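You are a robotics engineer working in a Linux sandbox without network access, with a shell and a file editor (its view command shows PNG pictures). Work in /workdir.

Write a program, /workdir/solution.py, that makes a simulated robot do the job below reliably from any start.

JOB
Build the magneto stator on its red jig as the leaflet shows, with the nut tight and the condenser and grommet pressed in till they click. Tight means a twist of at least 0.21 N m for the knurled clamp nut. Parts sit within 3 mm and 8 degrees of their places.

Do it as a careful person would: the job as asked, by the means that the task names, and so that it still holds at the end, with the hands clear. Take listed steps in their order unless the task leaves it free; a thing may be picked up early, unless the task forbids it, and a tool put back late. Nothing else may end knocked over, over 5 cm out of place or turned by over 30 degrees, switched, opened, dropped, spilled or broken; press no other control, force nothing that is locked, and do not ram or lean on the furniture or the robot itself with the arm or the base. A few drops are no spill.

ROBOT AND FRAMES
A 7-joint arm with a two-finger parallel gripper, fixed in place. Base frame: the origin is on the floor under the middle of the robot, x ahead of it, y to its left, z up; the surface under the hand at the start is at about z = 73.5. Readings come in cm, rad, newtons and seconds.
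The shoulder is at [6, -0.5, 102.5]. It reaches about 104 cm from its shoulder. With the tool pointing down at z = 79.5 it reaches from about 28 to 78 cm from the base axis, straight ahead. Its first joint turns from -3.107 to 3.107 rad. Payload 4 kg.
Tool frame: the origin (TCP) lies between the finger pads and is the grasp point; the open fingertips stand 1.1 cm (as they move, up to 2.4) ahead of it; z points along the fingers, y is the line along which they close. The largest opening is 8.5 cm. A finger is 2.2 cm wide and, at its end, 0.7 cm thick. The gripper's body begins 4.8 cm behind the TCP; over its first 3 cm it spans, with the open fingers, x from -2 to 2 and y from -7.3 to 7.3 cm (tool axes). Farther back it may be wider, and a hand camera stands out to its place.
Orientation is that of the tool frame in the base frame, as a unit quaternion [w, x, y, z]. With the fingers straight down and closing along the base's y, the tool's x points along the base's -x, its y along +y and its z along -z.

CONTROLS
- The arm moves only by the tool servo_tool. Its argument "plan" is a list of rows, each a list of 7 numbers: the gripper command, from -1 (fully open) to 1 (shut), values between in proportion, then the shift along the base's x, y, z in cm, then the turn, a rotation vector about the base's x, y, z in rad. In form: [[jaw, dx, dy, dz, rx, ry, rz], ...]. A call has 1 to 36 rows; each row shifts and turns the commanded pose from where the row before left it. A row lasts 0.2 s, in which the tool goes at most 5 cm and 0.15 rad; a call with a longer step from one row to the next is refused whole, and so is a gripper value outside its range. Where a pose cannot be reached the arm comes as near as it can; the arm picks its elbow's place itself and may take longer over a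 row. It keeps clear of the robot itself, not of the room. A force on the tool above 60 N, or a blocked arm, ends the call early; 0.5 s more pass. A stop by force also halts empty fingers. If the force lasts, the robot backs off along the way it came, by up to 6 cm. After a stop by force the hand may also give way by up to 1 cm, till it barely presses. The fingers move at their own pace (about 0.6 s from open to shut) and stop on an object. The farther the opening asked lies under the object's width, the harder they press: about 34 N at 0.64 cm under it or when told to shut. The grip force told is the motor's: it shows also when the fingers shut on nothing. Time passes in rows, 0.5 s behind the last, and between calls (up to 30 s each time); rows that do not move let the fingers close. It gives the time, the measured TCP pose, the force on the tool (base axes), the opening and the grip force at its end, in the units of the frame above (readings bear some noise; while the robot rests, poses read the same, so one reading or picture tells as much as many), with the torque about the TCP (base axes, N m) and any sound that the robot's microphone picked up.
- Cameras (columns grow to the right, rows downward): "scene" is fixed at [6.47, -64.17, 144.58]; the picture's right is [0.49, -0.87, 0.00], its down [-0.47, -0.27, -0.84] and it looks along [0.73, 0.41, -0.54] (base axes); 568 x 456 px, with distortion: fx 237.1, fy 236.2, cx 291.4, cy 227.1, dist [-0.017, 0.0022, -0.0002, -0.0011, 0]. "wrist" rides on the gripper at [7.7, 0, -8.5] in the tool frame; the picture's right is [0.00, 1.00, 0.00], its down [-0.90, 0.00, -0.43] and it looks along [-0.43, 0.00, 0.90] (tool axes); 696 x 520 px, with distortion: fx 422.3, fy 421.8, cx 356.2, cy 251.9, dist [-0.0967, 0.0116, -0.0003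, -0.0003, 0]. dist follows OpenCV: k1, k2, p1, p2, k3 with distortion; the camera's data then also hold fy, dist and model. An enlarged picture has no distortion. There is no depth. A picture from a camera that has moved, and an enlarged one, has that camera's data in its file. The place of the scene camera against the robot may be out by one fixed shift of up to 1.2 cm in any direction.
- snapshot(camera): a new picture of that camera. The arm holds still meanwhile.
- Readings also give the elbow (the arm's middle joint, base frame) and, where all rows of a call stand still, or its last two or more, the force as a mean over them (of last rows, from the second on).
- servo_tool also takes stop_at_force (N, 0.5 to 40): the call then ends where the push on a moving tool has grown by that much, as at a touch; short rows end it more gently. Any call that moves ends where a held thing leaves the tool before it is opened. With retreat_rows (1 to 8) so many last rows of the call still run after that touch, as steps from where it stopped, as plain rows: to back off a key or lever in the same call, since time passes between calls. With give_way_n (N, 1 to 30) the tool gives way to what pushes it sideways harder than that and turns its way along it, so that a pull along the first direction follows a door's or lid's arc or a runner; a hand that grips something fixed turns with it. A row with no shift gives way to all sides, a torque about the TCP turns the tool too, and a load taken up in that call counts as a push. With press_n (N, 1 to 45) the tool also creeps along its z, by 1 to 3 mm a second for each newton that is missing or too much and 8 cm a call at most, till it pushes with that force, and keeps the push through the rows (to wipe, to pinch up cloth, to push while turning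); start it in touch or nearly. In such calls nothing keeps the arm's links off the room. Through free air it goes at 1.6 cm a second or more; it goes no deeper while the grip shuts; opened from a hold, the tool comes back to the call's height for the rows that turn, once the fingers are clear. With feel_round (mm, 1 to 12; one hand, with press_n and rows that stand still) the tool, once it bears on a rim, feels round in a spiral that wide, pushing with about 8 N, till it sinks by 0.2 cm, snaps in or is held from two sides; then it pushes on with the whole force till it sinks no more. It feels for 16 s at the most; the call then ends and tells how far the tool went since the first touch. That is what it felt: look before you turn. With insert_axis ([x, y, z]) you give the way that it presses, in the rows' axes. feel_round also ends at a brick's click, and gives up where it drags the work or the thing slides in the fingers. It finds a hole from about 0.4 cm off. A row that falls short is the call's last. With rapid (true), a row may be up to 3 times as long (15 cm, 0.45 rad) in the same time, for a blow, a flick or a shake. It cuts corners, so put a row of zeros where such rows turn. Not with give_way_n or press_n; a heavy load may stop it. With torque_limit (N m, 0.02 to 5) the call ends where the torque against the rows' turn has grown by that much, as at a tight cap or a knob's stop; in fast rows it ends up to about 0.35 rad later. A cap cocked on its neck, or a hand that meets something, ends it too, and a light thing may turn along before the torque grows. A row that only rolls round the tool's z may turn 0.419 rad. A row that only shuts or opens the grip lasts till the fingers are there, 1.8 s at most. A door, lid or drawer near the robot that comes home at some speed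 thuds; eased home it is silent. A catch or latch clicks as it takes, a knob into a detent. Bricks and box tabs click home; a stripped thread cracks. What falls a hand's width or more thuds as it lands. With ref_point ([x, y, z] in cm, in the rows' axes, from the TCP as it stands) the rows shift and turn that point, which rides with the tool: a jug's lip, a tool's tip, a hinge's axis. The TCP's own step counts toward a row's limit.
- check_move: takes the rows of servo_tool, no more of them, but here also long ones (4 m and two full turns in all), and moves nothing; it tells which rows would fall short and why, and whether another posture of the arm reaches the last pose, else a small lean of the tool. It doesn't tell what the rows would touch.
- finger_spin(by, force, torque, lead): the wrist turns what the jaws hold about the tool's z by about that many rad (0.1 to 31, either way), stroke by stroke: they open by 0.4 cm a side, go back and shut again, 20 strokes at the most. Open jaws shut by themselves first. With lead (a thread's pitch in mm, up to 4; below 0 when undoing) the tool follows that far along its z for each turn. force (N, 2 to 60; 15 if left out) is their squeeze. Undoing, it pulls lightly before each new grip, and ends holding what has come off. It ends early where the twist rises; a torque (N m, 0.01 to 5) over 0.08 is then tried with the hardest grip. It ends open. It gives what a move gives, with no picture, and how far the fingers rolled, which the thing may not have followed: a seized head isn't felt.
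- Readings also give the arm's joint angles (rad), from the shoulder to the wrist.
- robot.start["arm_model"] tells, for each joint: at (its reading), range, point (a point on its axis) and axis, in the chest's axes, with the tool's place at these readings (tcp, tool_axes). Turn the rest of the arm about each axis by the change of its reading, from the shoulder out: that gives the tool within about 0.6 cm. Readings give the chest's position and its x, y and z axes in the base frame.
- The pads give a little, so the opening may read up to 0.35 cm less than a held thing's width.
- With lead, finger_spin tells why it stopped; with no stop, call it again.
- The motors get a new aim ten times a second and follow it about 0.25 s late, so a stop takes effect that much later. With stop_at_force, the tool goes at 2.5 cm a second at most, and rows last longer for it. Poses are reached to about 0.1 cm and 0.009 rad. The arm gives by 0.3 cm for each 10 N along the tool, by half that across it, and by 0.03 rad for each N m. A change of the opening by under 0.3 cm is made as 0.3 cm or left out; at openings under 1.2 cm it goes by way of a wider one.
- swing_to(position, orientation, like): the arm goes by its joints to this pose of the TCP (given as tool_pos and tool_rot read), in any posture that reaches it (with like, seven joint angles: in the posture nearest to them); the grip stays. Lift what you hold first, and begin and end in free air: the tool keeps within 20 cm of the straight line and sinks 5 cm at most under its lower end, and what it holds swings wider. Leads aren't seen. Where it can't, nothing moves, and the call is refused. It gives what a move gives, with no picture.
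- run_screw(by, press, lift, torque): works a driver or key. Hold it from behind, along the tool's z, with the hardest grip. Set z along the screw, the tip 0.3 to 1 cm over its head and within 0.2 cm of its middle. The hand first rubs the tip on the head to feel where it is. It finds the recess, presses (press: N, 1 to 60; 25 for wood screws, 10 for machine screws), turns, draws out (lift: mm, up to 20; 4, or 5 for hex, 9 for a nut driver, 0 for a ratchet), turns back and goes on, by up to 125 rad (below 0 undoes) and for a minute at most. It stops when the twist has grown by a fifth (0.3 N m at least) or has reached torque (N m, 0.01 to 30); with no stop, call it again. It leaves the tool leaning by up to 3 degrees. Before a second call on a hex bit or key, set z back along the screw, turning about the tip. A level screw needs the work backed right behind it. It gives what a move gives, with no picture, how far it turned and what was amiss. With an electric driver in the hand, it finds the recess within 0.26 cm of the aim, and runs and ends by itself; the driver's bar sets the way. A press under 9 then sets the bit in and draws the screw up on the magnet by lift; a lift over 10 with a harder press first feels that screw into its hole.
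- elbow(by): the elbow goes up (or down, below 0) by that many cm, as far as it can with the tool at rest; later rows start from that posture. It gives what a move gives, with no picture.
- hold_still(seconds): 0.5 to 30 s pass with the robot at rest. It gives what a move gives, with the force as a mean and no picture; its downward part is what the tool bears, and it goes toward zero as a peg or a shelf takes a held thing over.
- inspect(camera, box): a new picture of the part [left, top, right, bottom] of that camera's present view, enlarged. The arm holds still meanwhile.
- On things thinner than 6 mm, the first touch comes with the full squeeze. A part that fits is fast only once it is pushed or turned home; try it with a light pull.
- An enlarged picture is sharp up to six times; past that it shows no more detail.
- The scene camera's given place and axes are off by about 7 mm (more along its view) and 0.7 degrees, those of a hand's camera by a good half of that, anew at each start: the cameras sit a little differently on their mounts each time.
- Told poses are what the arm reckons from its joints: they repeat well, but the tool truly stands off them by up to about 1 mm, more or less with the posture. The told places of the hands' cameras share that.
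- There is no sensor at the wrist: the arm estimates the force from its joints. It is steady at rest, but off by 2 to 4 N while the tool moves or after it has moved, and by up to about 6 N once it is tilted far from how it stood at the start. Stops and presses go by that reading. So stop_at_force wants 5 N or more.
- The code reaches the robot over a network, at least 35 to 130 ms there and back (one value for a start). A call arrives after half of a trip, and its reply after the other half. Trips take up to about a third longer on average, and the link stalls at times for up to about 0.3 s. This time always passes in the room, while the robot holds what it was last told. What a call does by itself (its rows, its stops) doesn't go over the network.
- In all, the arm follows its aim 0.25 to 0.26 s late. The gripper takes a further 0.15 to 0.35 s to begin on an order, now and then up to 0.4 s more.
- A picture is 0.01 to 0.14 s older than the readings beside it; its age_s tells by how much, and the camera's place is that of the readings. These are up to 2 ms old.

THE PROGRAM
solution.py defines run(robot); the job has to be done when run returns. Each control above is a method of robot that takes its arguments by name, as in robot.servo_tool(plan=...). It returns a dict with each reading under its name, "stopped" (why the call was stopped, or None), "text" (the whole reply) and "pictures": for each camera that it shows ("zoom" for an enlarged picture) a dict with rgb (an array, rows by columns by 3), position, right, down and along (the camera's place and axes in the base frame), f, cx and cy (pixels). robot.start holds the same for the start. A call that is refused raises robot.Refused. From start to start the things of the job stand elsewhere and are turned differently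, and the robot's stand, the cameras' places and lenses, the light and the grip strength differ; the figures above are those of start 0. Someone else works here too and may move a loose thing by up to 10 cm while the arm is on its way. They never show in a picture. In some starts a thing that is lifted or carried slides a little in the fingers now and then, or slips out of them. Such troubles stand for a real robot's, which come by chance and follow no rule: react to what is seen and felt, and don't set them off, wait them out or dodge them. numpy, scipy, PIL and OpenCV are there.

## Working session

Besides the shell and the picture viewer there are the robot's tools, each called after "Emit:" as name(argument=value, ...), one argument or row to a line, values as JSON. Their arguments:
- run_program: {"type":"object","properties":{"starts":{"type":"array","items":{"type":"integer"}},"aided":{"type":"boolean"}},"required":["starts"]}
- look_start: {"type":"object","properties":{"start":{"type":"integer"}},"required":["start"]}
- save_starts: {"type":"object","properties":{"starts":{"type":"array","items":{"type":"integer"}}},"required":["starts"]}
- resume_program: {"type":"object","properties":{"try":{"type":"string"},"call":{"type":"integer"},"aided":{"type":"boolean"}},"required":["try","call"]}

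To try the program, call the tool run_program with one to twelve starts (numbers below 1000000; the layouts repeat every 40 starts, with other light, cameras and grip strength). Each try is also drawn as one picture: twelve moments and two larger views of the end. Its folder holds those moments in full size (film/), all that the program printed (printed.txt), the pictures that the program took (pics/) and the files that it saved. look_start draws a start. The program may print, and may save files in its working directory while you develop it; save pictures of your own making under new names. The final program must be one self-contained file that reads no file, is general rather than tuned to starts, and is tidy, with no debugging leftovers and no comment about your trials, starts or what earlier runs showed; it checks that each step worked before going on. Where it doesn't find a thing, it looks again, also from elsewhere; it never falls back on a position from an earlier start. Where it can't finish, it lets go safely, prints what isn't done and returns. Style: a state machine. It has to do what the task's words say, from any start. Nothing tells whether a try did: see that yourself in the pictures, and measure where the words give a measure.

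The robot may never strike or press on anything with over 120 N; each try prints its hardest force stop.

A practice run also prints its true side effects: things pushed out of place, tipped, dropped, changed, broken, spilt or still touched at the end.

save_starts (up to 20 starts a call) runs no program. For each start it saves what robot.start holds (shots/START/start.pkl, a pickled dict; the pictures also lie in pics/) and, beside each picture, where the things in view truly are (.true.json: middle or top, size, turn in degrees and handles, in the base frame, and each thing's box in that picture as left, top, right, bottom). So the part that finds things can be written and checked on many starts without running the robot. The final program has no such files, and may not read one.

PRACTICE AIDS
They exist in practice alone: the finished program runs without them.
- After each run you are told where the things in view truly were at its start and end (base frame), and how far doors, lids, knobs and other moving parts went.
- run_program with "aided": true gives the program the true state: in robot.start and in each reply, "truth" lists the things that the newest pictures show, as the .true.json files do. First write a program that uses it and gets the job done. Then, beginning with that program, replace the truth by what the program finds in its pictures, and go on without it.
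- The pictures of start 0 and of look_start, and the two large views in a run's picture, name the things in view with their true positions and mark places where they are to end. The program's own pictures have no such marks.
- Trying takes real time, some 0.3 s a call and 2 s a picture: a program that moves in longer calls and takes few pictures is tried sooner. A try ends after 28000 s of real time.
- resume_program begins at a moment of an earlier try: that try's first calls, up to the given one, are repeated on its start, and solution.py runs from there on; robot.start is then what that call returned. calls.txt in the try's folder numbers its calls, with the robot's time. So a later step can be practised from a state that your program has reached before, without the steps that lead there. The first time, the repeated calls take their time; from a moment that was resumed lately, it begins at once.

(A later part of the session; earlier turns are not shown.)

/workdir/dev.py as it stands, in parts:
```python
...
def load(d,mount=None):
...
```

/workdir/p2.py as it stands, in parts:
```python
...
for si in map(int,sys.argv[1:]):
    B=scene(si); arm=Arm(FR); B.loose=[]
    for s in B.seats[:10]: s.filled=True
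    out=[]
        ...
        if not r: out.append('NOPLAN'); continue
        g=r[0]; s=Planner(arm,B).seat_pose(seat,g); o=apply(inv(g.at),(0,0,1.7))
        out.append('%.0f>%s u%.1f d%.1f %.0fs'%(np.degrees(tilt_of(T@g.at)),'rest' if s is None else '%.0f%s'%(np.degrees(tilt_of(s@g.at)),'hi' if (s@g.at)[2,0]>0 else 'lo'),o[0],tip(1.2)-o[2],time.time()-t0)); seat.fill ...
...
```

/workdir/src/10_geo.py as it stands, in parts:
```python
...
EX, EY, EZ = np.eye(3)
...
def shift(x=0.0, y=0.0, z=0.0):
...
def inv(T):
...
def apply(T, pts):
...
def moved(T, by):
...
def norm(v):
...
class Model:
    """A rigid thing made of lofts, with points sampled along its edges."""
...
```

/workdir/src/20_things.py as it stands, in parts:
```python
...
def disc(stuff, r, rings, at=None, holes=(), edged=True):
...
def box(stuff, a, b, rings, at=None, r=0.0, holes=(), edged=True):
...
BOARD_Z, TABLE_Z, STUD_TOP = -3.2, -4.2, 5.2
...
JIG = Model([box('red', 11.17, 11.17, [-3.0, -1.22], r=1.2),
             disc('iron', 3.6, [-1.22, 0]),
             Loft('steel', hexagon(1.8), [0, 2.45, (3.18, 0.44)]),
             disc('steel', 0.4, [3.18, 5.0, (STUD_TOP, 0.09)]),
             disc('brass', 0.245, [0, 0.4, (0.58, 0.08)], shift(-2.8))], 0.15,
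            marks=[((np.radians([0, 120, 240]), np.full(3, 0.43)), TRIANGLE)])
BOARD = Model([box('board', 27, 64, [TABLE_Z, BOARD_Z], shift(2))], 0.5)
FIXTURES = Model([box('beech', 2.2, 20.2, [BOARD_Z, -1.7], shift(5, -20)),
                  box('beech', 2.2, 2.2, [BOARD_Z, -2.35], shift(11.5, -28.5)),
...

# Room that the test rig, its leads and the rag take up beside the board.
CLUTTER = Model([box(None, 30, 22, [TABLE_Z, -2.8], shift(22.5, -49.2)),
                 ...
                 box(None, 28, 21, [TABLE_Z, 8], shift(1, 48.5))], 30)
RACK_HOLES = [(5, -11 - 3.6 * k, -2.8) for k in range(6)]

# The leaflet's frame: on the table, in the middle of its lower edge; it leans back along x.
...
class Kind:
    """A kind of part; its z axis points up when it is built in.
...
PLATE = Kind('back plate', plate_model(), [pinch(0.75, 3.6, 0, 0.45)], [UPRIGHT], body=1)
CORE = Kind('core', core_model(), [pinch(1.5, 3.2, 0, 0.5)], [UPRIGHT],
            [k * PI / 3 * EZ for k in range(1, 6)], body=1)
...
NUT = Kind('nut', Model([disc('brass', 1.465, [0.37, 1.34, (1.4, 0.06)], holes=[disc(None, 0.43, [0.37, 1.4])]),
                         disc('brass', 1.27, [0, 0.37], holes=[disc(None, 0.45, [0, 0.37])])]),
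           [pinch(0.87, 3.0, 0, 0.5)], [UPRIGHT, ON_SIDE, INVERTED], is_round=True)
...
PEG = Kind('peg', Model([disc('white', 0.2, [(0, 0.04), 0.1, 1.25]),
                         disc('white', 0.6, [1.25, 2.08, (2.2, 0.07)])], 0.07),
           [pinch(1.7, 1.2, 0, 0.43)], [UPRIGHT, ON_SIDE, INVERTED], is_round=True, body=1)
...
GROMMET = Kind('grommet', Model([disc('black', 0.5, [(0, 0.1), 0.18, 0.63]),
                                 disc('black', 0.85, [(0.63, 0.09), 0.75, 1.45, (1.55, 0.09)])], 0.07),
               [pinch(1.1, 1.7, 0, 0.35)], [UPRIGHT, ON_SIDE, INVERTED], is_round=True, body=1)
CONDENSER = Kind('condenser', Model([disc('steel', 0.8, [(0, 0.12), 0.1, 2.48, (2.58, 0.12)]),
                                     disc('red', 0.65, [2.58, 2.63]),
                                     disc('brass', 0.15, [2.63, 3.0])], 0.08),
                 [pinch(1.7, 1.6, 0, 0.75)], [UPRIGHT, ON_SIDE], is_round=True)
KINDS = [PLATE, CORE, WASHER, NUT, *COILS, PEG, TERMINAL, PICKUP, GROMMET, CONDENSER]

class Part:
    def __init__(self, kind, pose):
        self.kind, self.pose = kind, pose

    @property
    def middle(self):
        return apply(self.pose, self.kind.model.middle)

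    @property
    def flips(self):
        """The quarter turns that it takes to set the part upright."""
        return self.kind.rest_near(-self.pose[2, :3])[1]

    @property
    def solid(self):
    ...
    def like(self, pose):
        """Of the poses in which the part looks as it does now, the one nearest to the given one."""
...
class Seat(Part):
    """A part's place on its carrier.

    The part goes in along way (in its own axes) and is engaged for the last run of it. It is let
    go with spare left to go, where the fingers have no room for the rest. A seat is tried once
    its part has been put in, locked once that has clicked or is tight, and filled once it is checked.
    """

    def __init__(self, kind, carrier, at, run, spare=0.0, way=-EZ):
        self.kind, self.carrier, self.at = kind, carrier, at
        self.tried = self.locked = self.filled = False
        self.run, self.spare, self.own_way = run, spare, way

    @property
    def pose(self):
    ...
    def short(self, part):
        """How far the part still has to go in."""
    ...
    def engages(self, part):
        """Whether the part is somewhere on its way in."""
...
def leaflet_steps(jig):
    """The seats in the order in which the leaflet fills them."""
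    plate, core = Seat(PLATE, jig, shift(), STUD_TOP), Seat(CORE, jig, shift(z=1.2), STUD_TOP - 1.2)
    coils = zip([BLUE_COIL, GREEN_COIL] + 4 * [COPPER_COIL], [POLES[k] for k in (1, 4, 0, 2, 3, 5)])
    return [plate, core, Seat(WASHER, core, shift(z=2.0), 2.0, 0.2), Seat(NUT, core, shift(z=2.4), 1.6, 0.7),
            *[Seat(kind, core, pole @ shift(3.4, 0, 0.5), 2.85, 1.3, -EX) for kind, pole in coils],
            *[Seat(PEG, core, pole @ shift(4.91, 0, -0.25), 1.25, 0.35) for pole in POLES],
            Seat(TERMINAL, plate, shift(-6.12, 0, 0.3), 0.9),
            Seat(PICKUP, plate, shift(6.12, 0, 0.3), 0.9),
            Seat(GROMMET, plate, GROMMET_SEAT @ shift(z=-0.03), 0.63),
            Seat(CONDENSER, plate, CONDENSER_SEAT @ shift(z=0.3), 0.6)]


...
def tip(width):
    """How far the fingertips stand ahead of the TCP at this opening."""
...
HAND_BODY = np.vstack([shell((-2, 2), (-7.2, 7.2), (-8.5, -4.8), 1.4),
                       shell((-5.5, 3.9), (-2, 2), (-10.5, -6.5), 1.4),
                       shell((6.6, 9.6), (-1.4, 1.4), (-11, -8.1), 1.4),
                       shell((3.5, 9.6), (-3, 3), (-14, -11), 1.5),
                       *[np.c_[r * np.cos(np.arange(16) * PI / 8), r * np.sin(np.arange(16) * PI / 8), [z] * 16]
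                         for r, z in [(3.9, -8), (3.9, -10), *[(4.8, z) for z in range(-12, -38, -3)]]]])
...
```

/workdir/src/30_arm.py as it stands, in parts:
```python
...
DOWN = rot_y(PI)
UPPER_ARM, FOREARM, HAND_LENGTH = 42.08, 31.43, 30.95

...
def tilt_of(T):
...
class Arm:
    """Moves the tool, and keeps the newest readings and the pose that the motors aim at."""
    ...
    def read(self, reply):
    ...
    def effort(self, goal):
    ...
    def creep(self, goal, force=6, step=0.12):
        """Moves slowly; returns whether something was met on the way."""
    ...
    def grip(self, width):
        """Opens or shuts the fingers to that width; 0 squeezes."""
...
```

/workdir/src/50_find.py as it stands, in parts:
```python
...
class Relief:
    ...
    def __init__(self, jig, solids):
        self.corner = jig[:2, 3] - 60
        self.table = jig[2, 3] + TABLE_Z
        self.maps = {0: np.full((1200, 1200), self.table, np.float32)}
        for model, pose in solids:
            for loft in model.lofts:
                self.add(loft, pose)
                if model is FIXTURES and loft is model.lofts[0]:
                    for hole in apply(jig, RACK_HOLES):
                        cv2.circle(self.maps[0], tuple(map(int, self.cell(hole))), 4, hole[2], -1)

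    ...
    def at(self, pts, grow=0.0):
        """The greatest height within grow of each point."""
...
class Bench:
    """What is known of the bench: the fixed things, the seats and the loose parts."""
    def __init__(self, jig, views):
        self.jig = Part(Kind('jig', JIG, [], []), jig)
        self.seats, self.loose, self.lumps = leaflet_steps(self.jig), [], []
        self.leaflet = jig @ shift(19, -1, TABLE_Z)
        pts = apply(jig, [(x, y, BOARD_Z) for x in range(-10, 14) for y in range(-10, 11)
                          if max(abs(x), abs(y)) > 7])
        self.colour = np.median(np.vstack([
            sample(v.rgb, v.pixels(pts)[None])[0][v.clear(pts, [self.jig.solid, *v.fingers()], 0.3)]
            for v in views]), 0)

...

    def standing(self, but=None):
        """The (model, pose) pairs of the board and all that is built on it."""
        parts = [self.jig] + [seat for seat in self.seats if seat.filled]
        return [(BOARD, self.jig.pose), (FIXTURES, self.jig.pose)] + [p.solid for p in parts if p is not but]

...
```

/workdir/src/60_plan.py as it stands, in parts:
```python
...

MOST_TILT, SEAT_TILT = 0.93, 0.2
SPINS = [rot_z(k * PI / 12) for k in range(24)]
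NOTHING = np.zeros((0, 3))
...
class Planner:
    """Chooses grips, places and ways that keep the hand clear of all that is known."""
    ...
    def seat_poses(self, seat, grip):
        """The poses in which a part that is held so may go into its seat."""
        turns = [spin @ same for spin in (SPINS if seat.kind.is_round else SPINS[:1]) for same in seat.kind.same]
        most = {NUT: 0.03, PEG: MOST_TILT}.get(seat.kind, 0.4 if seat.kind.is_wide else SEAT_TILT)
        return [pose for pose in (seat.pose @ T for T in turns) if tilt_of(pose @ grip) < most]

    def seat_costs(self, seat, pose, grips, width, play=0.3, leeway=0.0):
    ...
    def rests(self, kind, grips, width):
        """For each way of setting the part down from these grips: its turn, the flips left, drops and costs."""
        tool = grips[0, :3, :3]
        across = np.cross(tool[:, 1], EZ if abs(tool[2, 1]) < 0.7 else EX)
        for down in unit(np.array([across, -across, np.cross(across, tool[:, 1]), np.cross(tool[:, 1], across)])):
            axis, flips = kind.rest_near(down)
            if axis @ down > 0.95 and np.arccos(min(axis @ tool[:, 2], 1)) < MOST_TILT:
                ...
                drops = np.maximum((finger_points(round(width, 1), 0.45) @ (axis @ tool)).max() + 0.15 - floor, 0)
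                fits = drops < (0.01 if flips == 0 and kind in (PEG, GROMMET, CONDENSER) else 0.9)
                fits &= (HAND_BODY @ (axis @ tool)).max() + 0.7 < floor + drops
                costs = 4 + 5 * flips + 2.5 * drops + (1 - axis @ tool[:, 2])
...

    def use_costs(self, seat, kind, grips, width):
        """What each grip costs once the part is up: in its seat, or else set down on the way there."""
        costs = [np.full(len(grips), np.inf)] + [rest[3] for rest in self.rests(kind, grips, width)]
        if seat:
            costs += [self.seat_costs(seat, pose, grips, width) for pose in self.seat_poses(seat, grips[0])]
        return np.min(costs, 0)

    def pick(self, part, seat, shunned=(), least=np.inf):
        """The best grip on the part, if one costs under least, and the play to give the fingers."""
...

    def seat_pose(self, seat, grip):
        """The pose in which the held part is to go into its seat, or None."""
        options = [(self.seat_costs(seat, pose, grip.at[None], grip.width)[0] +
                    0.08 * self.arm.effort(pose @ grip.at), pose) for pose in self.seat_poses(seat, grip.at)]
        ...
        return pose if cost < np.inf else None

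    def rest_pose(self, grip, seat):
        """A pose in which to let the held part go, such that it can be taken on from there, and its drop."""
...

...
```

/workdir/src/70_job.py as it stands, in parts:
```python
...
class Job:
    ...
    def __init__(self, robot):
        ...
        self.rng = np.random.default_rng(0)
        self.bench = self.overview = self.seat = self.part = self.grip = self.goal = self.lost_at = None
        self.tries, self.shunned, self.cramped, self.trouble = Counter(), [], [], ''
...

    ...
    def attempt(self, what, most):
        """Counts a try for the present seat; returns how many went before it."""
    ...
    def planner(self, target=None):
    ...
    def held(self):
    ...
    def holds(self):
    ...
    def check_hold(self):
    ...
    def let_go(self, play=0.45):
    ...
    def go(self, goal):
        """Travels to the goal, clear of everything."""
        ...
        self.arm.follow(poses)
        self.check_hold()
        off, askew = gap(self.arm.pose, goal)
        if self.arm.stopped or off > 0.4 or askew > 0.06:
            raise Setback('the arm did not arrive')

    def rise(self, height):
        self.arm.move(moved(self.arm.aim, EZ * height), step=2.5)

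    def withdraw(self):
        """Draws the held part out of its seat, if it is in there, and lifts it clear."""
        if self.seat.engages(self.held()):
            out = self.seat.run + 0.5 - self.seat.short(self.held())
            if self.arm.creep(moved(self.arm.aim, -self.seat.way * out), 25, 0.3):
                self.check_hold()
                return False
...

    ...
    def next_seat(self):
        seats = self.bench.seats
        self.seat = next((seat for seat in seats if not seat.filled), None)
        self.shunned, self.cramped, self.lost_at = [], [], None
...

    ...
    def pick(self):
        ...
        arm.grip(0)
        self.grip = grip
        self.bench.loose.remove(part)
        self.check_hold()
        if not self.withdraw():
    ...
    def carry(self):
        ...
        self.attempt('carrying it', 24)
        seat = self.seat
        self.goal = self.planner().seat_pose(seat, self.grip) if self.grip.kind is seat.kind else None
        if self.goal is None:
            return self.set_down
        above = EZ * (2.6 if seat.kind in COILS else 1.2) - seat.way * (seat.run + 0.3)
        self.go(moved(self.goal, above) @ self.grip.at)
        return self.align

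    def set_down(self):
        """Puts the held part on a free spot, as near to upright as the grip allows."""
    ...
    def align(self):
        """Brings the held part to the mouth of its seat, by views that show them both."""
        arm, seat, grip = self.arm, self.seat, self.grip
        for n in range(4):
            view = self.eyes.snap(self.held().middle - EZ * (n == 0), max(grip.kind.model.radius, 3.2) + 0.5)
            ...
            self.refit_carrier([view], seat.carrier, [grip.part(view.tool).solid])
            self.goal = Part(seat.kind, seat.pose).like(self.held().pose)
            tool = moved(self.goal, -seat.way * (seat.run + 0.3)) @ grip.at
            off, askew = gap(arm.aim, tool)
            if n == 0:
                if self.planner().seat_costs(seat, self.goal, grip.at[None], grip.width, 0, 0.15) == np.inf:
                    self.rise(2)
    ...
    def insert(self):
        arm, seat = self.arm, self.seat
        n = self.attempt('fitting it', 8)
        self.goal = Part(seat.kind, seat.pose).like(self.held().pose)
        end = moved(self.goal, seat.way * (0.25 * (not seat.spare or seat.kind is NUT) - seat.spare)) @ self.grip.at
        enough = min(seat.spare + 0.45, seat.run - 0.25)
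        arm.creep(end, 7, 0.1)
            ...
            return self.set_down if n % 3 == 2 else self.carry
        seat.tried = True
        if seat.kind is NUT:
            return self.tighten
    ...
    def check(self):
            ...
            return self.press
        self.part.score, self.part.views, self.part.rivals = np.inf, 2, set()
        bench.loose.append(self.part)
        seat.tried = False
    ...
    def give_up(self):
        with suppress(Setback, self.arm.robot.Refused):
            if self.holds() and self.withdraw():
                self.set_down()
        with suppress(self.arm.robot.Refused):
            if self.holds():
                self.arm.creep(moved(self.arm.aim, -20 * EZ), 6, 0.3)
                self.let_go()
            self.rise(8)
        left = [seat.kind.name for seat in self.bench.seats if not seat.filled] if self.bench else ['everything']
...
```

View /workdir/v/a.png

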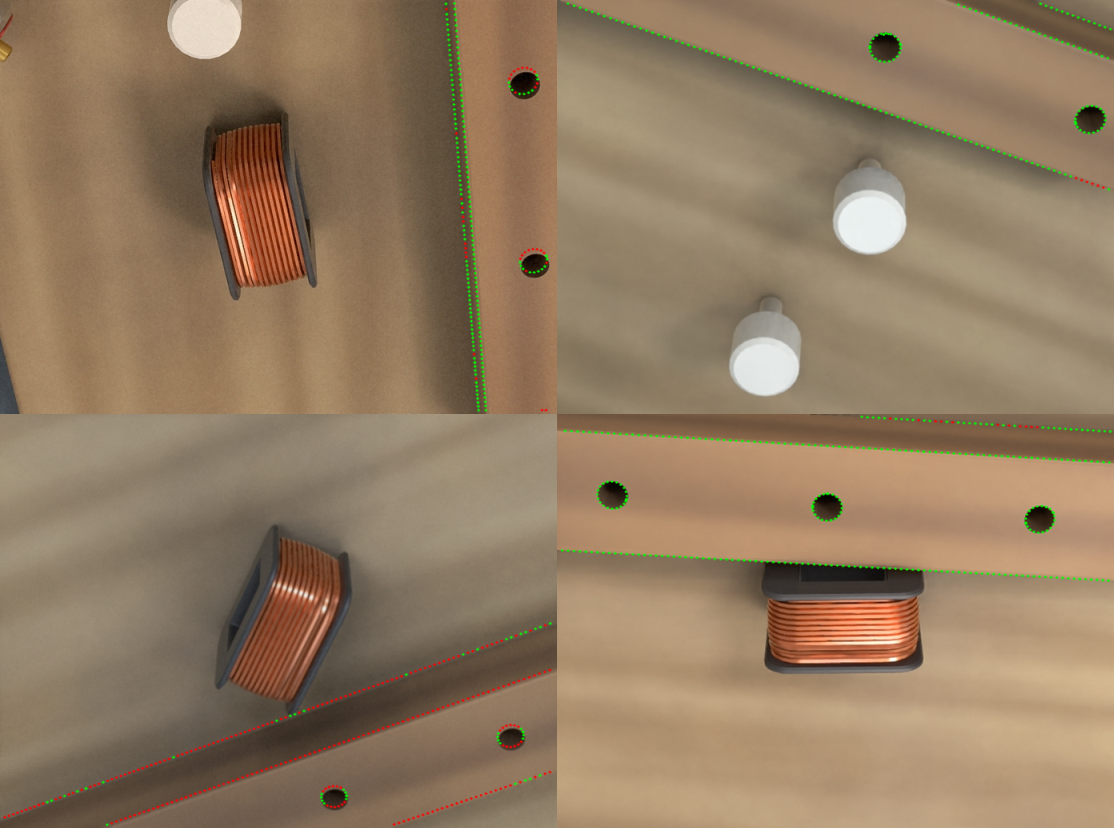

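```bash
cd /workdir && python3 - <<'E'
s=open('src/20_things.py').read()
a=s.index("FIXTURES = Model("); b=s.index("# Room that the test rig")
s=s[:a]+'''RACK_HOLES = [shift(5, -11 - 3.6 * k, -2.85) for k in range(6)]
FIXTURES = Model([box('beech', 2.18, 20.17, [BOARD_Z, -1.6], shift(5, -20),
                      holes=[disc(None, 0.245, [0, 1.25], at) for at in RACK_HOLES]),
                  box('beech', 2.2, 2.2, [BOARD_Z, -2.3], shift(11.5, -28.5)),
                  box('beech', 2.0, 2.0, [BOARD_Z, -2.4], shift(-6.5, 27.5))], 0.3)

'''+s[b:]
s=s.replace("RACK_HOLES = [(5, -11 - 3.6 * k, -2.8) for k in range(6)]\n","")
s=s.replace("def __init__(self, kind, carrier, at, run, spare=0.0, way=-EZ):","def __init__(self, kind, carrier, at, run, spare=0.0, way=-EZ, tilt=0.2):")
s=s.replace("self.run, self.spare, self.own_way = run, spare, way","self.run, self.spare, self.own_way, self.tilt = run, spare, way, tilt")
s=s.replace("""    go with spare left to go, where the fingers have no room for the rest. A seat is tried once
    its part has been put in, locked once that has clicked or is tight, and filled once it is checked.
""","""    go with spare left to go, where the fingers have no room for the rest; the hand may lean by
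    tilt. A seat is tried once its part has been put in, locked once that has clicked or is
    tight, and filled once it has been checked.
""")
s=s.replace("plate, core = Seat(PLATE, jig, shift(), STUD_TOP), Seat(CORE, jig, shift(z=1.2), STUD_TOP - 1.2)","plate = Seat(PLATE, jig, shift(), STUD_TOP, tilt=0.4)\n    core = Seat(CORE, jig, shift(z=1.2), STUD_TOP - 1.2, tilt=0.4)")
s=s.replace("Seat(NUT, core, shift(z=2.4), 1.6, 0.7)","\n            Seat(NUT, core, shift(z=2.4), 1.6, 0.7, tilt=0.03)").replace("0.2), \n","0.2),\n")
open('src/20_things.py','w').write(s)

s=open('src/50_find.py').read()
s=s.replace("for hole in apply(jig, RACK_HOLES):","for hole in (jig @ RACK_HOLES)[:, :3, 3]:")
s=s.replace("""        self.leaflet = jig @ shift(19, -1, TABLE_Z)
""","""        self.leaflet = jig @ shift(19, -1, TABLE_Z)
        rack = Part(Kind('rack', FIXTURES, [], []), jig)
        self.rack = [Seat(PEG, rack, at, 1.25, 0.5, tilt=MOST_TILT) for at in RACK_HOLES]
""")
s=s.replace("""    def standing(self, but=None):""","""    def stopovers(self, kind):
        \"\"\"The free holes of the rack, in which a peg can be stood up to be gripped anew.\"\"\"
        return [hole for hole in self.rack if hole.kind is kind
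                and all(norm(part.middle - hole.middle) > 1.5 for part in self.loose)]

    def standing(self, but=None):""")
open('src/50_find.py','w').write(s)

s=open('src/30_arm.py').read()
s=s.replace("UPPER_ARM, FOREARM","MOST_TILT = 0.93\nUPPER_ARM, FOREARM",1); open('src/30_arm.py','w').write(s)

s=open('src/60_plan.py').read()
s=s.replace("MOST_TILT, SEAT_TILT = 0.93, 0.2\n","")
s=s.replace("""        most = {NUT: 0.03, PEG: MOST_TILT}.get(seat.kind, 0.4 if seat.kind.is_wide else SEAT_TILT)
""","").replace("tilt_of(pose @ grip) < most]","tilt_of(pose @ grip) < seat.tilt]")
s=s.replace("fits = drops < (0.01 if flips == 0 and kind in (PEG, GROMMET, CONDENSER) else 0.9)","fits = drops < (0.9 if flips else {PEG: 0.01, GROMMET: 0.45, CONDENSER: 0.2}.get(kind, 0.9))")
s=s.replace("""        if seat:
            costs += [self.seat_costs(seat, pose, grips, width) for pose in self.seat_poses(seat, grips[0])]
""","""        if seat:
            costs += [self.seat_costs(seat, pose, grips, width) for pose in self.seat_poses(seat, grips[0])]
        for hole in self.bench.stopovers(kind)[::2] if tilt_of(grips[0]) > 0.2 else ():
            costs += [self.seat_costs(hole, pose, grips, width) for pose in self.seat_poses(hole, grips[0])[::2]]
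""")
s=s.replace('''"""What each grip costs once the part is up: in its seat, or else set down on the way there."""''','''"""What each grip costs once the part is up: in its seat, or else at a stop on the way there."""''')
a=s.index("    def seat_pose(self"); b=s.index("    def rest_pose(self")
s=s[:a]+'''    def entry(self, seats, grip):
        """The seat that the held part can best go into as it is held, and its pose in there."""
        options = [(self.seat_costs(seat, pose, grip.at[None], grip.width)[0] +
                    0.08 * self.arm.effort(pose @ grip.at), seat, pose)
                   for seat in seats if seat.kind is grip.kind for pose in self.seat_poses(seat, grip.at)]
        options = [option for option in options if option[0] < np.inf]
        return min(options, key=lambda option: option[0])[1:] if options else None

'''+s[b:]
open('src/60_plan.py','w').write(s)

s=open('src/70_job.py').read()
s=s.replace("self.bench = self.overview = self.seat = self.part = self.grip = self.goal = self.lost_at = None","self.bench = self.overview = self.seat = self.target = None\n        self.part = self.grip = self.goal = self.lost_at = None")
s=s.replace("""        if self.seat.engages(self.held()):
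            out = self.seat.run + 0.5 - self.seat.short(self.held())
            if self.arm.creep(moved(self.arm.aim, -self.seat.way * out), 25, 0.3):
""","""        seat = self.target
        if seat.engages(self.held()):
            out = seat.run + 0.5 - seat.short(self.held())
            if self.arm.creep(moved(self.arm.aim, -seat.way * out), 25, 0.3):
""")
s=s.replace("self.seat = next((seat for seat in seats if not seat.filled), None)","self.seat = self.target = next((seat for seat in seats if not seat.filled), None)")
s=s.replace("""        self.grip = grip
        self.bench.loose.remove(part)
""","""        self.grip, self.target = grip, self.seat
        self.bench.loose.remove(part)
""")
s=s.replace("""        seat = self.seat
        self.goal = self.planner().seat_pose(seat, self.grip) if self.grip.kind is seat.kind else None
        if self.goal is None:
            return self.set_down
        above = EZ * (2.6 if seat.kind in COILS else 1.2) - seat.way * (seat.run + 0.3)
        self.go(moved(self.goal, above) @ self.grip.at)
""","""        planner, grip = self.planner(), self.grip
        entry = planner.entry([self.seat], grip) or planner.entry(self.bench.stopovers(grip.kind), grip)
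        if not entry:
            return self.set_down
        seat, pose = entry
        self.target = seat
        self.go(moved(pose, EZ * (2.6 if seat.kind in COILS else 1.2) - seat.way * (seat.run + 0.3)) @ grip.at)
""")
s=s.replace("""        self.check_hold()
        self.let_go()
        self.rise(4)
        part = self.part
        part.score, part.views, part.rivals = np.inf, 1, set()
        self.bench.loose.append(part)
        return self.locate if part.kind is self.seat.kind else self.choose
""","""        self.check_hold()
        return self.leave

    def leave(self):
        \"\"\"Lets go of a part that is to be picked up again.\"\"\"
        self.let_go()
        self.rise(4)
        self.bench.loose.append(self.part)
        return self.locate if self.part.kind is self.seat.kind else self.choose
""")
s=s.replace("arm, seat, grip = self.arm, self.seat, self.grip\n        for n in range(4):","arm, seat, grip = self.arm, self.target, self.grip\n        for n in range(4):")
s=s.replace("""            self.goal = Part(seat.kind, seat.pose).like(self.held().pose)
            tool = moved(self.goal, -seat.way * (seat.run + 0.3)) @ grip.at""","""            pose = seat.like(self.held().pose)
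            tool = moved(pose, -seat.way * (seat.run + 0.3)) @ grip.at""").replace("seat_costs(seat, self.goal, grip.at[None]","seat_costs(seat, pose, grip.at[None]")
s=s.replace("""        arm, seat = self.arm, self.seat
        n = self.attempt('fitting it', 8)
        self.goal = Part(seat.kind, seat.pose).like(self.held().pose)
        end = moved(self.goal, seat.way * (0.25 * (not seat.spare or seat.kind is NUT) - seat.spare)) @ self.grip.at
""","""        arm, seat = self.arm, self.target
        n = self.attempt('fitting it', 9)
        beyond = 0.25 if seat.kind is NUT or not seat.spare else 0
        end = moved(seat.like(self.held().pose), seat.way * (beyond - seat.spare)) @ self.grip.at
""")
s=s.replace("""        seat.tried = True
        if seat.kind is NUT:""","""        if seat is not self.seat:
            return self.leave
        seat.tried = True
        if seat.kind is NUT:""")
s=s.replace("""        self.part.score, self.part.views, self.part.rivals = np.inf, 2, set()
""","")
s=s.replace("""            if self.holds() and self.withdraw():
                self.set_down()
        with suppress(self.arm.robot.Refused):
            if self.holds():
                self.arm.creep(moved(self.arm.aim, -20 * EZ), 6, 0.3)
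                self.let_go()
""","""            if self.holds() and self.withdraw():
                self.set_down()
        with suppress(self.arm.robot.Refused):
            if self.holds():
                self.arm.creep(moved(self.arm.aim, -20 * EZ), 5, 0.2)
                self.let_go()
""")
open('src/70_job.py','w').write(s)
s=open('src/20_things.py').read()
s=s.replace("""class Part:
    def __init__""","""class Part:
    \"\"\"A part and its pose. One found in pictures also has a score for the find, the share of its
    edges that showed, the number of views, and the kinds that it might be as well.\"\"\"

    score, support, views, rivals = np.inf, 1.0, 2, ()

    def __init__""")
open('src/20_things.py','w').write(s)

s=open('p2.py').read()
s=s.replace("s=Planner(arm,B).seat_pose(seat,g);","s=Planner(arm,B).entry(B.stopovers(PEG),g); s=s and s[1];").replace("B.loose=[]\n    for s","B.loose=[]; B.rack=[Seat(PEG,Part(B.jig.kind,B.jig.pose),at,1.25,.5,tilt=MOST_TILT) for at in RACK_HOLES]\n    for s")
open('p2.py','w').write(s)
E
python3 p2.py 0 1 2 3 4
```

```text
0 40>rest u0.6 d0.1 1s | 40>rest u-0.6 d-0.1 1s | 40>rest u0.6 d0.1 1s | 45>rest u-0.6 d0.2 1s | 0>rest u0.0 d0.2 1s | 0>rest u0.0 d0.2 0s
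1 0>rest u0.0 d0.2 1s | 0>rest u-0.0 d0.2 0s | 45>rest u-0.6 d0.1 1s | 0>rest u0.0 d0.2 1s | 0>rest u0.0 d0.2 0s | 0>rest u0.0 d0.2 1s
2 40>rest u0.6 d0.1 1s | 50>rest u-0.8 d0.3 1s | 5>rest u0.0 d0.2 1s | 5>rest u0.0 d0.2 0s | 40>rest u-0.6 d0.0 1s | 5>rest u0.0 d0.2 1s
3 45>rest u-0.6 d-0.0 1s | 45>rest u-0.6 d0.0 1s | 0>rest u0.0 d0.2 0s | 40>rest u0.6 d0.0 1s | 0>rest u0.0 d0.2 1s | 0>rest u0.0 d0.2 0s
4 50>rest u-0.8 d0.4 1s | 0>rest u0.0 d0.2 0s | 40>rest u0.6 d0.1 1s | 0>rest u0.0 d0.2 1s | 0>rest u0.0 d0.2 0s | 50>rest u-0.9 d0.4 1s
```

```bash
cd /workdir && sed -i 's/^MOST_TILT = 0.93/MOST_TILT = 1.06/' src/30_arm.py && sed -i 's/Seat(PEG, rack, at, 1.25, 0.5, tilt/Seat(PEG, rack, at, 1.25, 0.7, tilt/' src/50_find.py && sed -i 's/at,1.25,.5,/at,1.25,.7,/' p2.py && python3 p2.py 0 1 2 3 4
```

```text
0 35>rest u0.6 d0.2 1s | 40>50lo u-0.6 d-0.1 1s | 35>rest u0.6 d0.2 1s | 60>30lo u-0.6 d0.1 1s | 35>rest u0.6 d0.2 1s | 0>rest u0.0 d0.2 1s
1 0>rest u0.0 d0.2 1s | 30>rest u0.6 d0.1 1s | 60>30lo u-0.8 d0.2 1s | 0>rest u0.0 d0.2 1s | 0>rest u0.0 d0.2 1s | 30>rest u0.6 d0.1 1s
2 35>rest u0.6 d0.2 1s | 60>30lo u-0.9 d0.2 1s | 5>rest u0.0 d0.2 1s | 5>rest u0.0 d0.2 1s | 30>rest u0.6 d0.1 1s | 30>rest u0.6 d0.1 1s
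3 55>35lo u-0.6 d-0.1 1s | 60>30lo u-0.9 d0.1 1s | 0>rest u0.0 d0.2 0s | 35>rest u0.6 d0.1 1s | 0>rest u0.0 d0.2 1s | 35>rest u0.6 d0.1 1s
4 60>30lo u-0.8 d0.3 1s | 0>rest u0.0 d0.2 0s | 35>rest u0.6 d0.2 1s | 0>rest u0.0 d0.2 1s | 35>rest u0.6 d0.2 1s | 60>30lo u-0.9 d0.2 1s
```

```bash
cd /workdir && python3 - <<'E'
s=open('src/60_plan.py').read()
s=s.replace("""                fits &= (HAND_BODY""","""                fits &= kind is not PEG or flips > 0 or axis @ tool[:, 2] > 0.95
                fits &= (HAND_BODY""")
open('src/60_plan.py','w').write(s)
E
cat > p1.py <<'E'
from dev import *
import time
KN={k.name:k for k in KINDS}
class FR: start=pickle.load(open('shots/0/start.pkl','rb'))
def scene(si):
    S=pickle.load(open(f'scene{si}.pkl','rb')); B=Bench.__new__(Bench); B.jig=Part(Kind('jig',JIG,[],[]),S['jig']); B.seats=leaflet_steps(B.jig); B.lumps=[]; B.leaflet=S['leaflet']
    B.rack=[Seat(PEG,Part(B.jig.kind,B.jig.pose),at,1.25,.7,tilt=MOST_TILT) for at in RACK_HOLES]
    B.loose=[Part(KN[n],T) for n,T in S['loose']]; return B
def chain(B,arm,p,seat):
    log=f'{seat.kind.name:14s} {apply(inv(B.jig.pose),p.middle).round()} t{np.degrees(np.arccos(np.clip(p.pose[2,2],-1,1))):.0f}'; ok=False
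    for n in range(5):
        t0=time.time(); P=Planner(arm,B,p); r=P.pick(p,seat); t1=time.time()
        if not r: log+=' NOPLAN'; break
        g,play=r; T=p.pose@g.at; pin=[q for q in p.kind.pinches if q[1]==g.width][0]; o=apply(inv(g.at),pin[0][:3,3])
        log+=f' | w{g.width} {np.degrees(tilt_of(T)):.0f} u{o[0]:.1f} d{tip(g.width)-o[2]:.1f} p{play}'
        B.loose.remove(p); P=Planner(arm,B); s=P.entry([seat],g)
        if s is not None: log+=f' SEAT {np.degrees(tilt_of(s[1]@g.at)):.0f}'; ok=True; break
        s=P.entry(B.stopovers(g.kind),g)
        if s: log+=f' rack {np.degrees(tilt_of(s[1]@g.at)):.0f}'; p=Part(p.kind,s[1]); B.loose.append(p); continue
        r=P.rest_pose(g,seat)
        if r is None: log+=' NOREST'; break
        p=Part(p.kind,moved(r[0],-EZ*r[1])); B.loose.append(p); log+=f' rest{p.flips} {np.degrees(tilt_of(r[0]@g.at)):.0f} drop{r[1]:.1f} ({time.time()-t0:.0f}s)'
    return log,ok and n==0
if __name__=='__main__':
  for si in map(int,sys.argv[1:]):
    B=scene(si); arm=Arm(FR); T0=time.time()
    for seat in B.seats:
        c=[p for p in B.loose if p.kind is seat.kind]
        if not c: print(si,'no',seat.kind.name); continue
        log,easy=chain(B,arm,c[0],seat); seat.filled=True
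        if not easy or ' p0.25' in log: print(si,log)
E
(python3 p1.py 0 1 2 3 4 5 6 > o1.txt & python3 p1.py 7 8 9 10 11 12 13 > o2.txt; wait); cat o1.txt o2.txt | cut -c1-230
```

```text
0 green coil     [-14. -18.  -3.] t90 | w2.8 30 u0.3 d0.1 p0.55 rest0 60 drop0.3 (1s) | w2.8 0 u0.0 d0.5 p0.55 SEAT 0
0 condenser      [14. -9. -2.] t90 | w1.6 0 u-0.0 d0.2 p0.55 rest1 0 drop0.0 (0s) | w1.6 55 u-0.6 d0.5 p0.55 rest0 35 drop0.0 (1s) | w1.6 0 u-0.3 d0.8 p0.55 SEAT 0
1 nut            [-15.   5.  -4.] t13 | w3.0 2 u0.3 d0.5 p0.55 rest0 15 drop0.0 (0s) | w3.0 0 u0.0 d0.6 p0.55 SEAT 0
1 copper coil    [ 18. -21.  -3.] t90 | w2.8 30 u-0.0 d0.0 p0.55 rest0 60 drop0.0 (1s) | w2.8 0 u0.0 d0.4 p0.55 SEAT 0
1 copper coil    [ 18. -26.  -3.] t90 | w2.8 30 u-0.0 d0.0 p0.55 rest0 60 drop0.0 (1s) | w2.8 0 u0.0 d0.4 p0.55 SEAT 0
1 terminal block [  9. -20.  -2.] t0 | w1.29 0 u-0.0 d0.4 p0.55 rest0 0 drop0.0 (1s) | w2.39 0 u0.3 d0.4 p0.55 SEAT 0
1 condenser      [ 18. -13.  -3.] t90 | w1.6 21 u-0.6 d0.1 p0.25 rest1 15 drop0.0 (1s) | w1.6 0 u0.0 d0.2 p0.55 rest1 0 drop0.0 (1s) | w1.6 0 u0.0 d0.2 p0.55 rest1 0 drop0.0 (1s) | w1.6 0 u0.0 d0.2 p0.55 rest1 0 drop0.0 (1s) | w1.
2 no green coil
2 copper coil    [-15. -21.  -3.] t90 | w2.8 30 u0.0 d0.0 p0.55 rest0 60 drop0.0 (1s) | w2.8 0 u0.0 d0.3 p0.55 SEAT 0
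2 copper coil    [  1. -18.  -2.] t0 | w2.8 0 u0.0 d0.3 p0.25 SEAT 0
2 pickup         [-15. -10.  -4.] t90 | w2.79 0 u0.0 d0.4 p0.55 rest1 0 drop0.0 (0s) | w2.79 30 u0.0 d-0.1 p0.55 rest0 60 drop0.4 (1s) | w2.79 0 u-0.3 d0.5 p0.55 SEAT 0
2 grommet        [ -5. -35.  -3.] t180 | w1.7 55 u-0.8 d0.1 p0.55 rest1 35 drop0.5 (1s) | w1.7 45 u-0.3 d0.1 p0.55 rest0 45 drop0.1 (1s) | w1.7 0 u-0.3 d0.3 p0.55 SEAT 0
2 condenser      [ 13. -21.  -2.] t90 | w1.6 5 u0.0 d0.3 p0.55 rest1 5 drop0.0 (0s) | w1.6 55 u-0.6 d0.5 p0.55 rest0 35 drop0.0 (1s) | w1.6 0 u-0.3 d0.8 p0.55 SEAT 0
3 blue coil      [-11. -21.  -2.] t0 | w2.8 0 u-0.3 d0.1 p0.25 SEAT 0
3 grommet        [ 19. -29.  -4.] t180 | w1.7 50 u-0.8 d0.1 p0.55 rest1 40 drop0.6 (1s) | w1.7 60 u-0.6 d0.2 p0.55 rest0 30 drop0.1 (1s) | w1.7 0 u-0.3 d0.3 p0.55 SEAT 0
3 condenser      [  9. -23.  -2.] t90 | w1.6 0 u0.0 d0.2 p0.55 rest1 0 drop0.0 (0s) | w1.6 30 u0.3 d0.2 p0.55 rest0 60 drop0.0 (1s) | w1.6 0 u-0.3 d0.8 p0.55 SEAT 0
4 terminal block [ 17. -22.  -4.] t90 | w2.39 15 u-0.3 d0.0 p0.25 rest1 15 drop0.0 (0s) | w2.39 0 u0.0 d0.4 p0.55 rest1 0 drop0.0 (1s) | w2.39 0 u0.0 d0.4 p0.55 rest1 0 drop0.0 (1s) | w2.39 0 u0.0 d0.4 p0.55 rest1 0 drop0.0 (1s) |
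4 pickup         [17. -9. -4.] t90 | w2.79 15 u-0.6 d0.3 p0.55 rest1 15 drop0.0 (0s) | w2.79 30 u0.0 d-0.1 p0.55 rest0 60 drop0.4 (1s) | w2.79 0 u-0.3 d0.4 p0.55 SEAT 0
4 condenser      [  0. -21.  -2.] t90 | w1.6 30 u0.3 d0.2 p0.55 rest0 60 drop0.0 (1s) | w1.6 0 u-0.3 d0.8 p0.55 SEAT 0
5 peg            [ 14. -18.  -2.] t0 | w1.2 15 u0.0 d0.6 p0.55 rack 15 | w1.2 0 u0.0 d0.0 p0.55 SEAT 0
5 peg            [ 12. -27.  -2.] t0 | w1.2 15 u-0.0 d0.4 p0.55 rack 15 | w1.2 0 u0.0 d0.0 p0.55 SEAT 0
5 peg            [ 23. -31.  -3.] t180 | w1.2 55 u-0.8 d0.2 p0.55 rest1 35 drop0.8 (1s) | w1.2 0 u0.0 d0.2 p0.55 rest1 0 drop0.0 (2s) | w1.2 0 u0.0 d0.2 p0.55 rest1 0 drop0.0 (2s) | w1.2 0 u0.0 d0.2 p0.55 rest1 0 drop0.0 (2s) | w1
5 terminal block [ 16. -13.  -3.] t37 | w1.29 33 u-0.6 d0.2 p0.55 rest0 55 drop0.0 (0s) | w2.39 0 u0.3 d0.4 p0.55 SEAT 0
6 blue coil      [  8. -32.  -2.] t0 | w2.8 0 u-0.3 d-0.1 p0.25 SEAT 0
6 copper coil    [-14. -21.  -3.] t90 | w2.8 45 u-0.3 d0.0 p0.55 rest0 45 drop0.0 (1s) | w2.8 0 u0.0 d0.3 p0.55 SEAT 0
6 peg            [ 15. -29.  -2.] t0 | w1.2 15 u0.0 d0.6 p0.55 rack 15 | w1.2 0 u0.0 d0.0 p0.55 SEAT 0
6 terminal block [ 17. -20.  -4.] t90 | w2.39 5 u0.6 d0.4 p0.55 rest1 5 drop0.0 (0s) | w2.39 60 u-0.6 d0.0 p0.55 rest0 30 drop0.3 (1s) | w2.39 0 u0.3 d0.4 p0.55 SEAT 0
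6 condenser      [  7. -21.  -2.] t90 NOPLAN
7 copper coil    [-14. -14.  -3.] t90 | w2.2 0 u-0.8 d0.4 p0.55 rest1 0 drop0.0 (1s) | w2.8 30 u0.0 d0.0 p0.55 rest0 60 drop0.0 (1s) | w2.8 0 u0.0 d0.3 p0.55 SEAT 0
7 copper coil    [ 10. -16.  -2.] t0 | w2.8 0 u0.3 d0.3 p0.25 SEAT 0
7 condenser      [ 15. -21.  -2.] t90 | w1.6 30 u0.3 d0.2 p0.55 rest0 60 drop0.0 (1s) | w1.6 0 u-0.3 d0.8 p0.55 SEAT 0
8 blue coil      [ -7. -34.  -3.] t0 | w2.8 0 u-0.6 d0.9 p0.25 SEAT 0
8 copper coil    [ -9. -26.  -2.] t90 | w1.5 30 u-0.3 d0.5 p0.55 rest0 60 drop0.0 (1s) | w2.8 0 u0.0 d0.3 p0.55 SEAT 0
8 peg            [-20.   6.  -4.] t90 | w1.2 50 u-0.6 d-0.1 p0.55 rack 40 | w1.2 0 u-0.6 d0.2 p0.55 SEAT 0
8 condenser      [ 14. -22.  -2.] t90 | w1.6 33 u0.6 d-0.0 p0.25 rest0 60 drop0.0 (1s) | w1.6 0 u-0.3 d0.8 p0.55 SEAT 0
9 copper coil    [  2. -33.  -3.] t0 | w2.8 20 u-0.6 d0.7 p0.55 rest0 20 drop0.0 (1s) | w2.8 0 u0.0 d0.3 p0.55 SEAT 0
9 copper coil    [ -9. -21.  -2.] t90 | w1.5 45 u-0.0 d0.3 p0.55 rest0 45 drop0.0 (1s) | w2.8 0 u0.0 d0.3 p0.55 SEAT 0
9 peg            [18. -9. -4.] t90 | w1.2 25 u-0.9 d0.3 p0.55 rest1 25 drop0.0 (2s) | w1.2 45 u-0.3 d-0.1 p0.55 rack 45 | w1.2 15 u0.6 d0.1 p0.55 rack 15 | w1.2 0 u-0.6 d0.2 p0.55 SEAT 0
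9 peg            [ -2. -31.  -2.] t0 | w1.2 15 u-0.0 d0.6 p0.55 rack 15 | w1.2 0 u-0.6 d0.2 p0.55 SEAT 0
9 grommet        [ 16. -28.  -3.] t4 | w1.7 37 u0.8 d0.3 p0.55 rest0 40 drop0.0 (1s) | w1.7 0 u-0.3 d0.3 p0.55 SEAT 0
9 condenser      [ 14. -13.  -2.] t90 | w1.6 30 u0.3 d0.2 p0.55 rest0 60 drop0.0 (1s) | w1.6 0 u-0.3 d0.8 p0.55 SEAT 0
10 blue coil      [  6. -35.  -3.] t90 | w2.8 30 u0.3 d-0.3 p0.55 rest0 60 drop0.1 (0s) | w2.8 0 u0.0 d0.9 p0.55 SEAT 0
10 copper coil    [ 12. -34.  -3.] t90 NOPLAN
10 copper coil    [ 12. -34.  -3.] t90 NOPLAN
10 grommet        [  9. -35.  -3.] t180 | w1.7 30 u0.3 d-0.1 p0.25 rest1 60 drop0.5 (1s) | w1.7 45 u-0.3 d0.1 p0.55 rest0 45 drop0.1 (1s) | w1.7 0 u-0.3 d0.3 p0.55 SEAT 0
10 condenser      [ 17. -17.  -3.] t90 NOPLAN
11 copper coil    [-14.   3.  -3.] t90 | w1.5 5 u0.0 d1.1 p0.55 rest1 5 drop0.0 (1s) | w1.5 50 u0.0 d0.3 p0.55 rest0 40 drop0.0 (1s) | w2.8 0 u0.0 d0.3 p0.55 SEAT 0
11 copper coil    [ -1. -34.  -4.] t90 | w2.2 0 u0.0 d0.5 p0.55 rest1 0 drop0.0 (1s) | w2.8 30 u0.0 d0.0 p0.55 rest0 60 drop0.0 (1s) | w2.8 0 u0.0 d0.3 p0.55 SEAT 0
11 condenser      [11.  2. -2.] t90 | w1.6 0 u0.0 d0.2 p0.55 rest1 0 drop0.0 (0s) | w1.6 30 u0.3 d0.2 p0.55 rest0 60 drop0.0 (1s) | w1.6 0 u-0.3 d0.8 p0.55 SEAT 0
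12 blue coil      [  5. -34.  -3.] t90 NOPLAN
12 copper coil    [-14.   2.  -3.] t90 | w2.8 0 u-0.0 d0.5 p0.55 rest1 0 drop0.0 (1s) | w2.8 45 u-0.3 d0.0 p0.55 rest0 45 drop0.0 (1s) | w2.8 0 u0.0 d0.3 p0.55 SEAT 0
12 pickup         [10.  4. -2.] t0 | w2.79 0 u-0.6 d-0.1 p0.25 SEAT 0
12 grommet        [ 17. -25.  -3.] t0 | w1.7 20 u0.6 d0.5 p0.55 rest0 20 drop0.0 (1s) | w1.7 0 u-0.3 d0.3 p0.55 SEAT 0
12 condenser      [11. -3. -2.] t90 | w1.6 5 u0.6 d0.3 p0.55 rest1 5 drop0.0 (1s) | w1.6 30 u0.3 d0.2 p0.55 rest0 60 drop0.0 (1s) | w1.6 0 u-0.3 d0.8 p0.55 SEAT 0
13 copper coil    [ 11. -35.  -4.] t90 | w2.8 30 u-0.0 d0.0 p0.55 rest0 60 drop0.0 (1s) | w2.8 0 u0.0 d0.3 p0.55 SEAT 0
13 pickup         [17.  8. -4.] t90 | w2.79 10 u-0.3 d0.3 p0.55 rest1 10 drop0.0 (0s) | w2.79 0 u0.0 d0.4 p0.55 rest1 0 drop0.0 (1s) | w2.79 0 u0.0 d0.4 p0.55 rest1 0 drop0.0 (1s) | w2.79 0 u0.0 d0.4 p0.55 rest1 0 drop0.0 (1s) | w
13 condenser      [15. -5. -2.] t90 | w1.6 30 u0.3 d0.2 p0.55 rest0 60 drop0.0 (1s) | w1.6 0 u-0.3 d0.8 p0.55 SEAT 0
```

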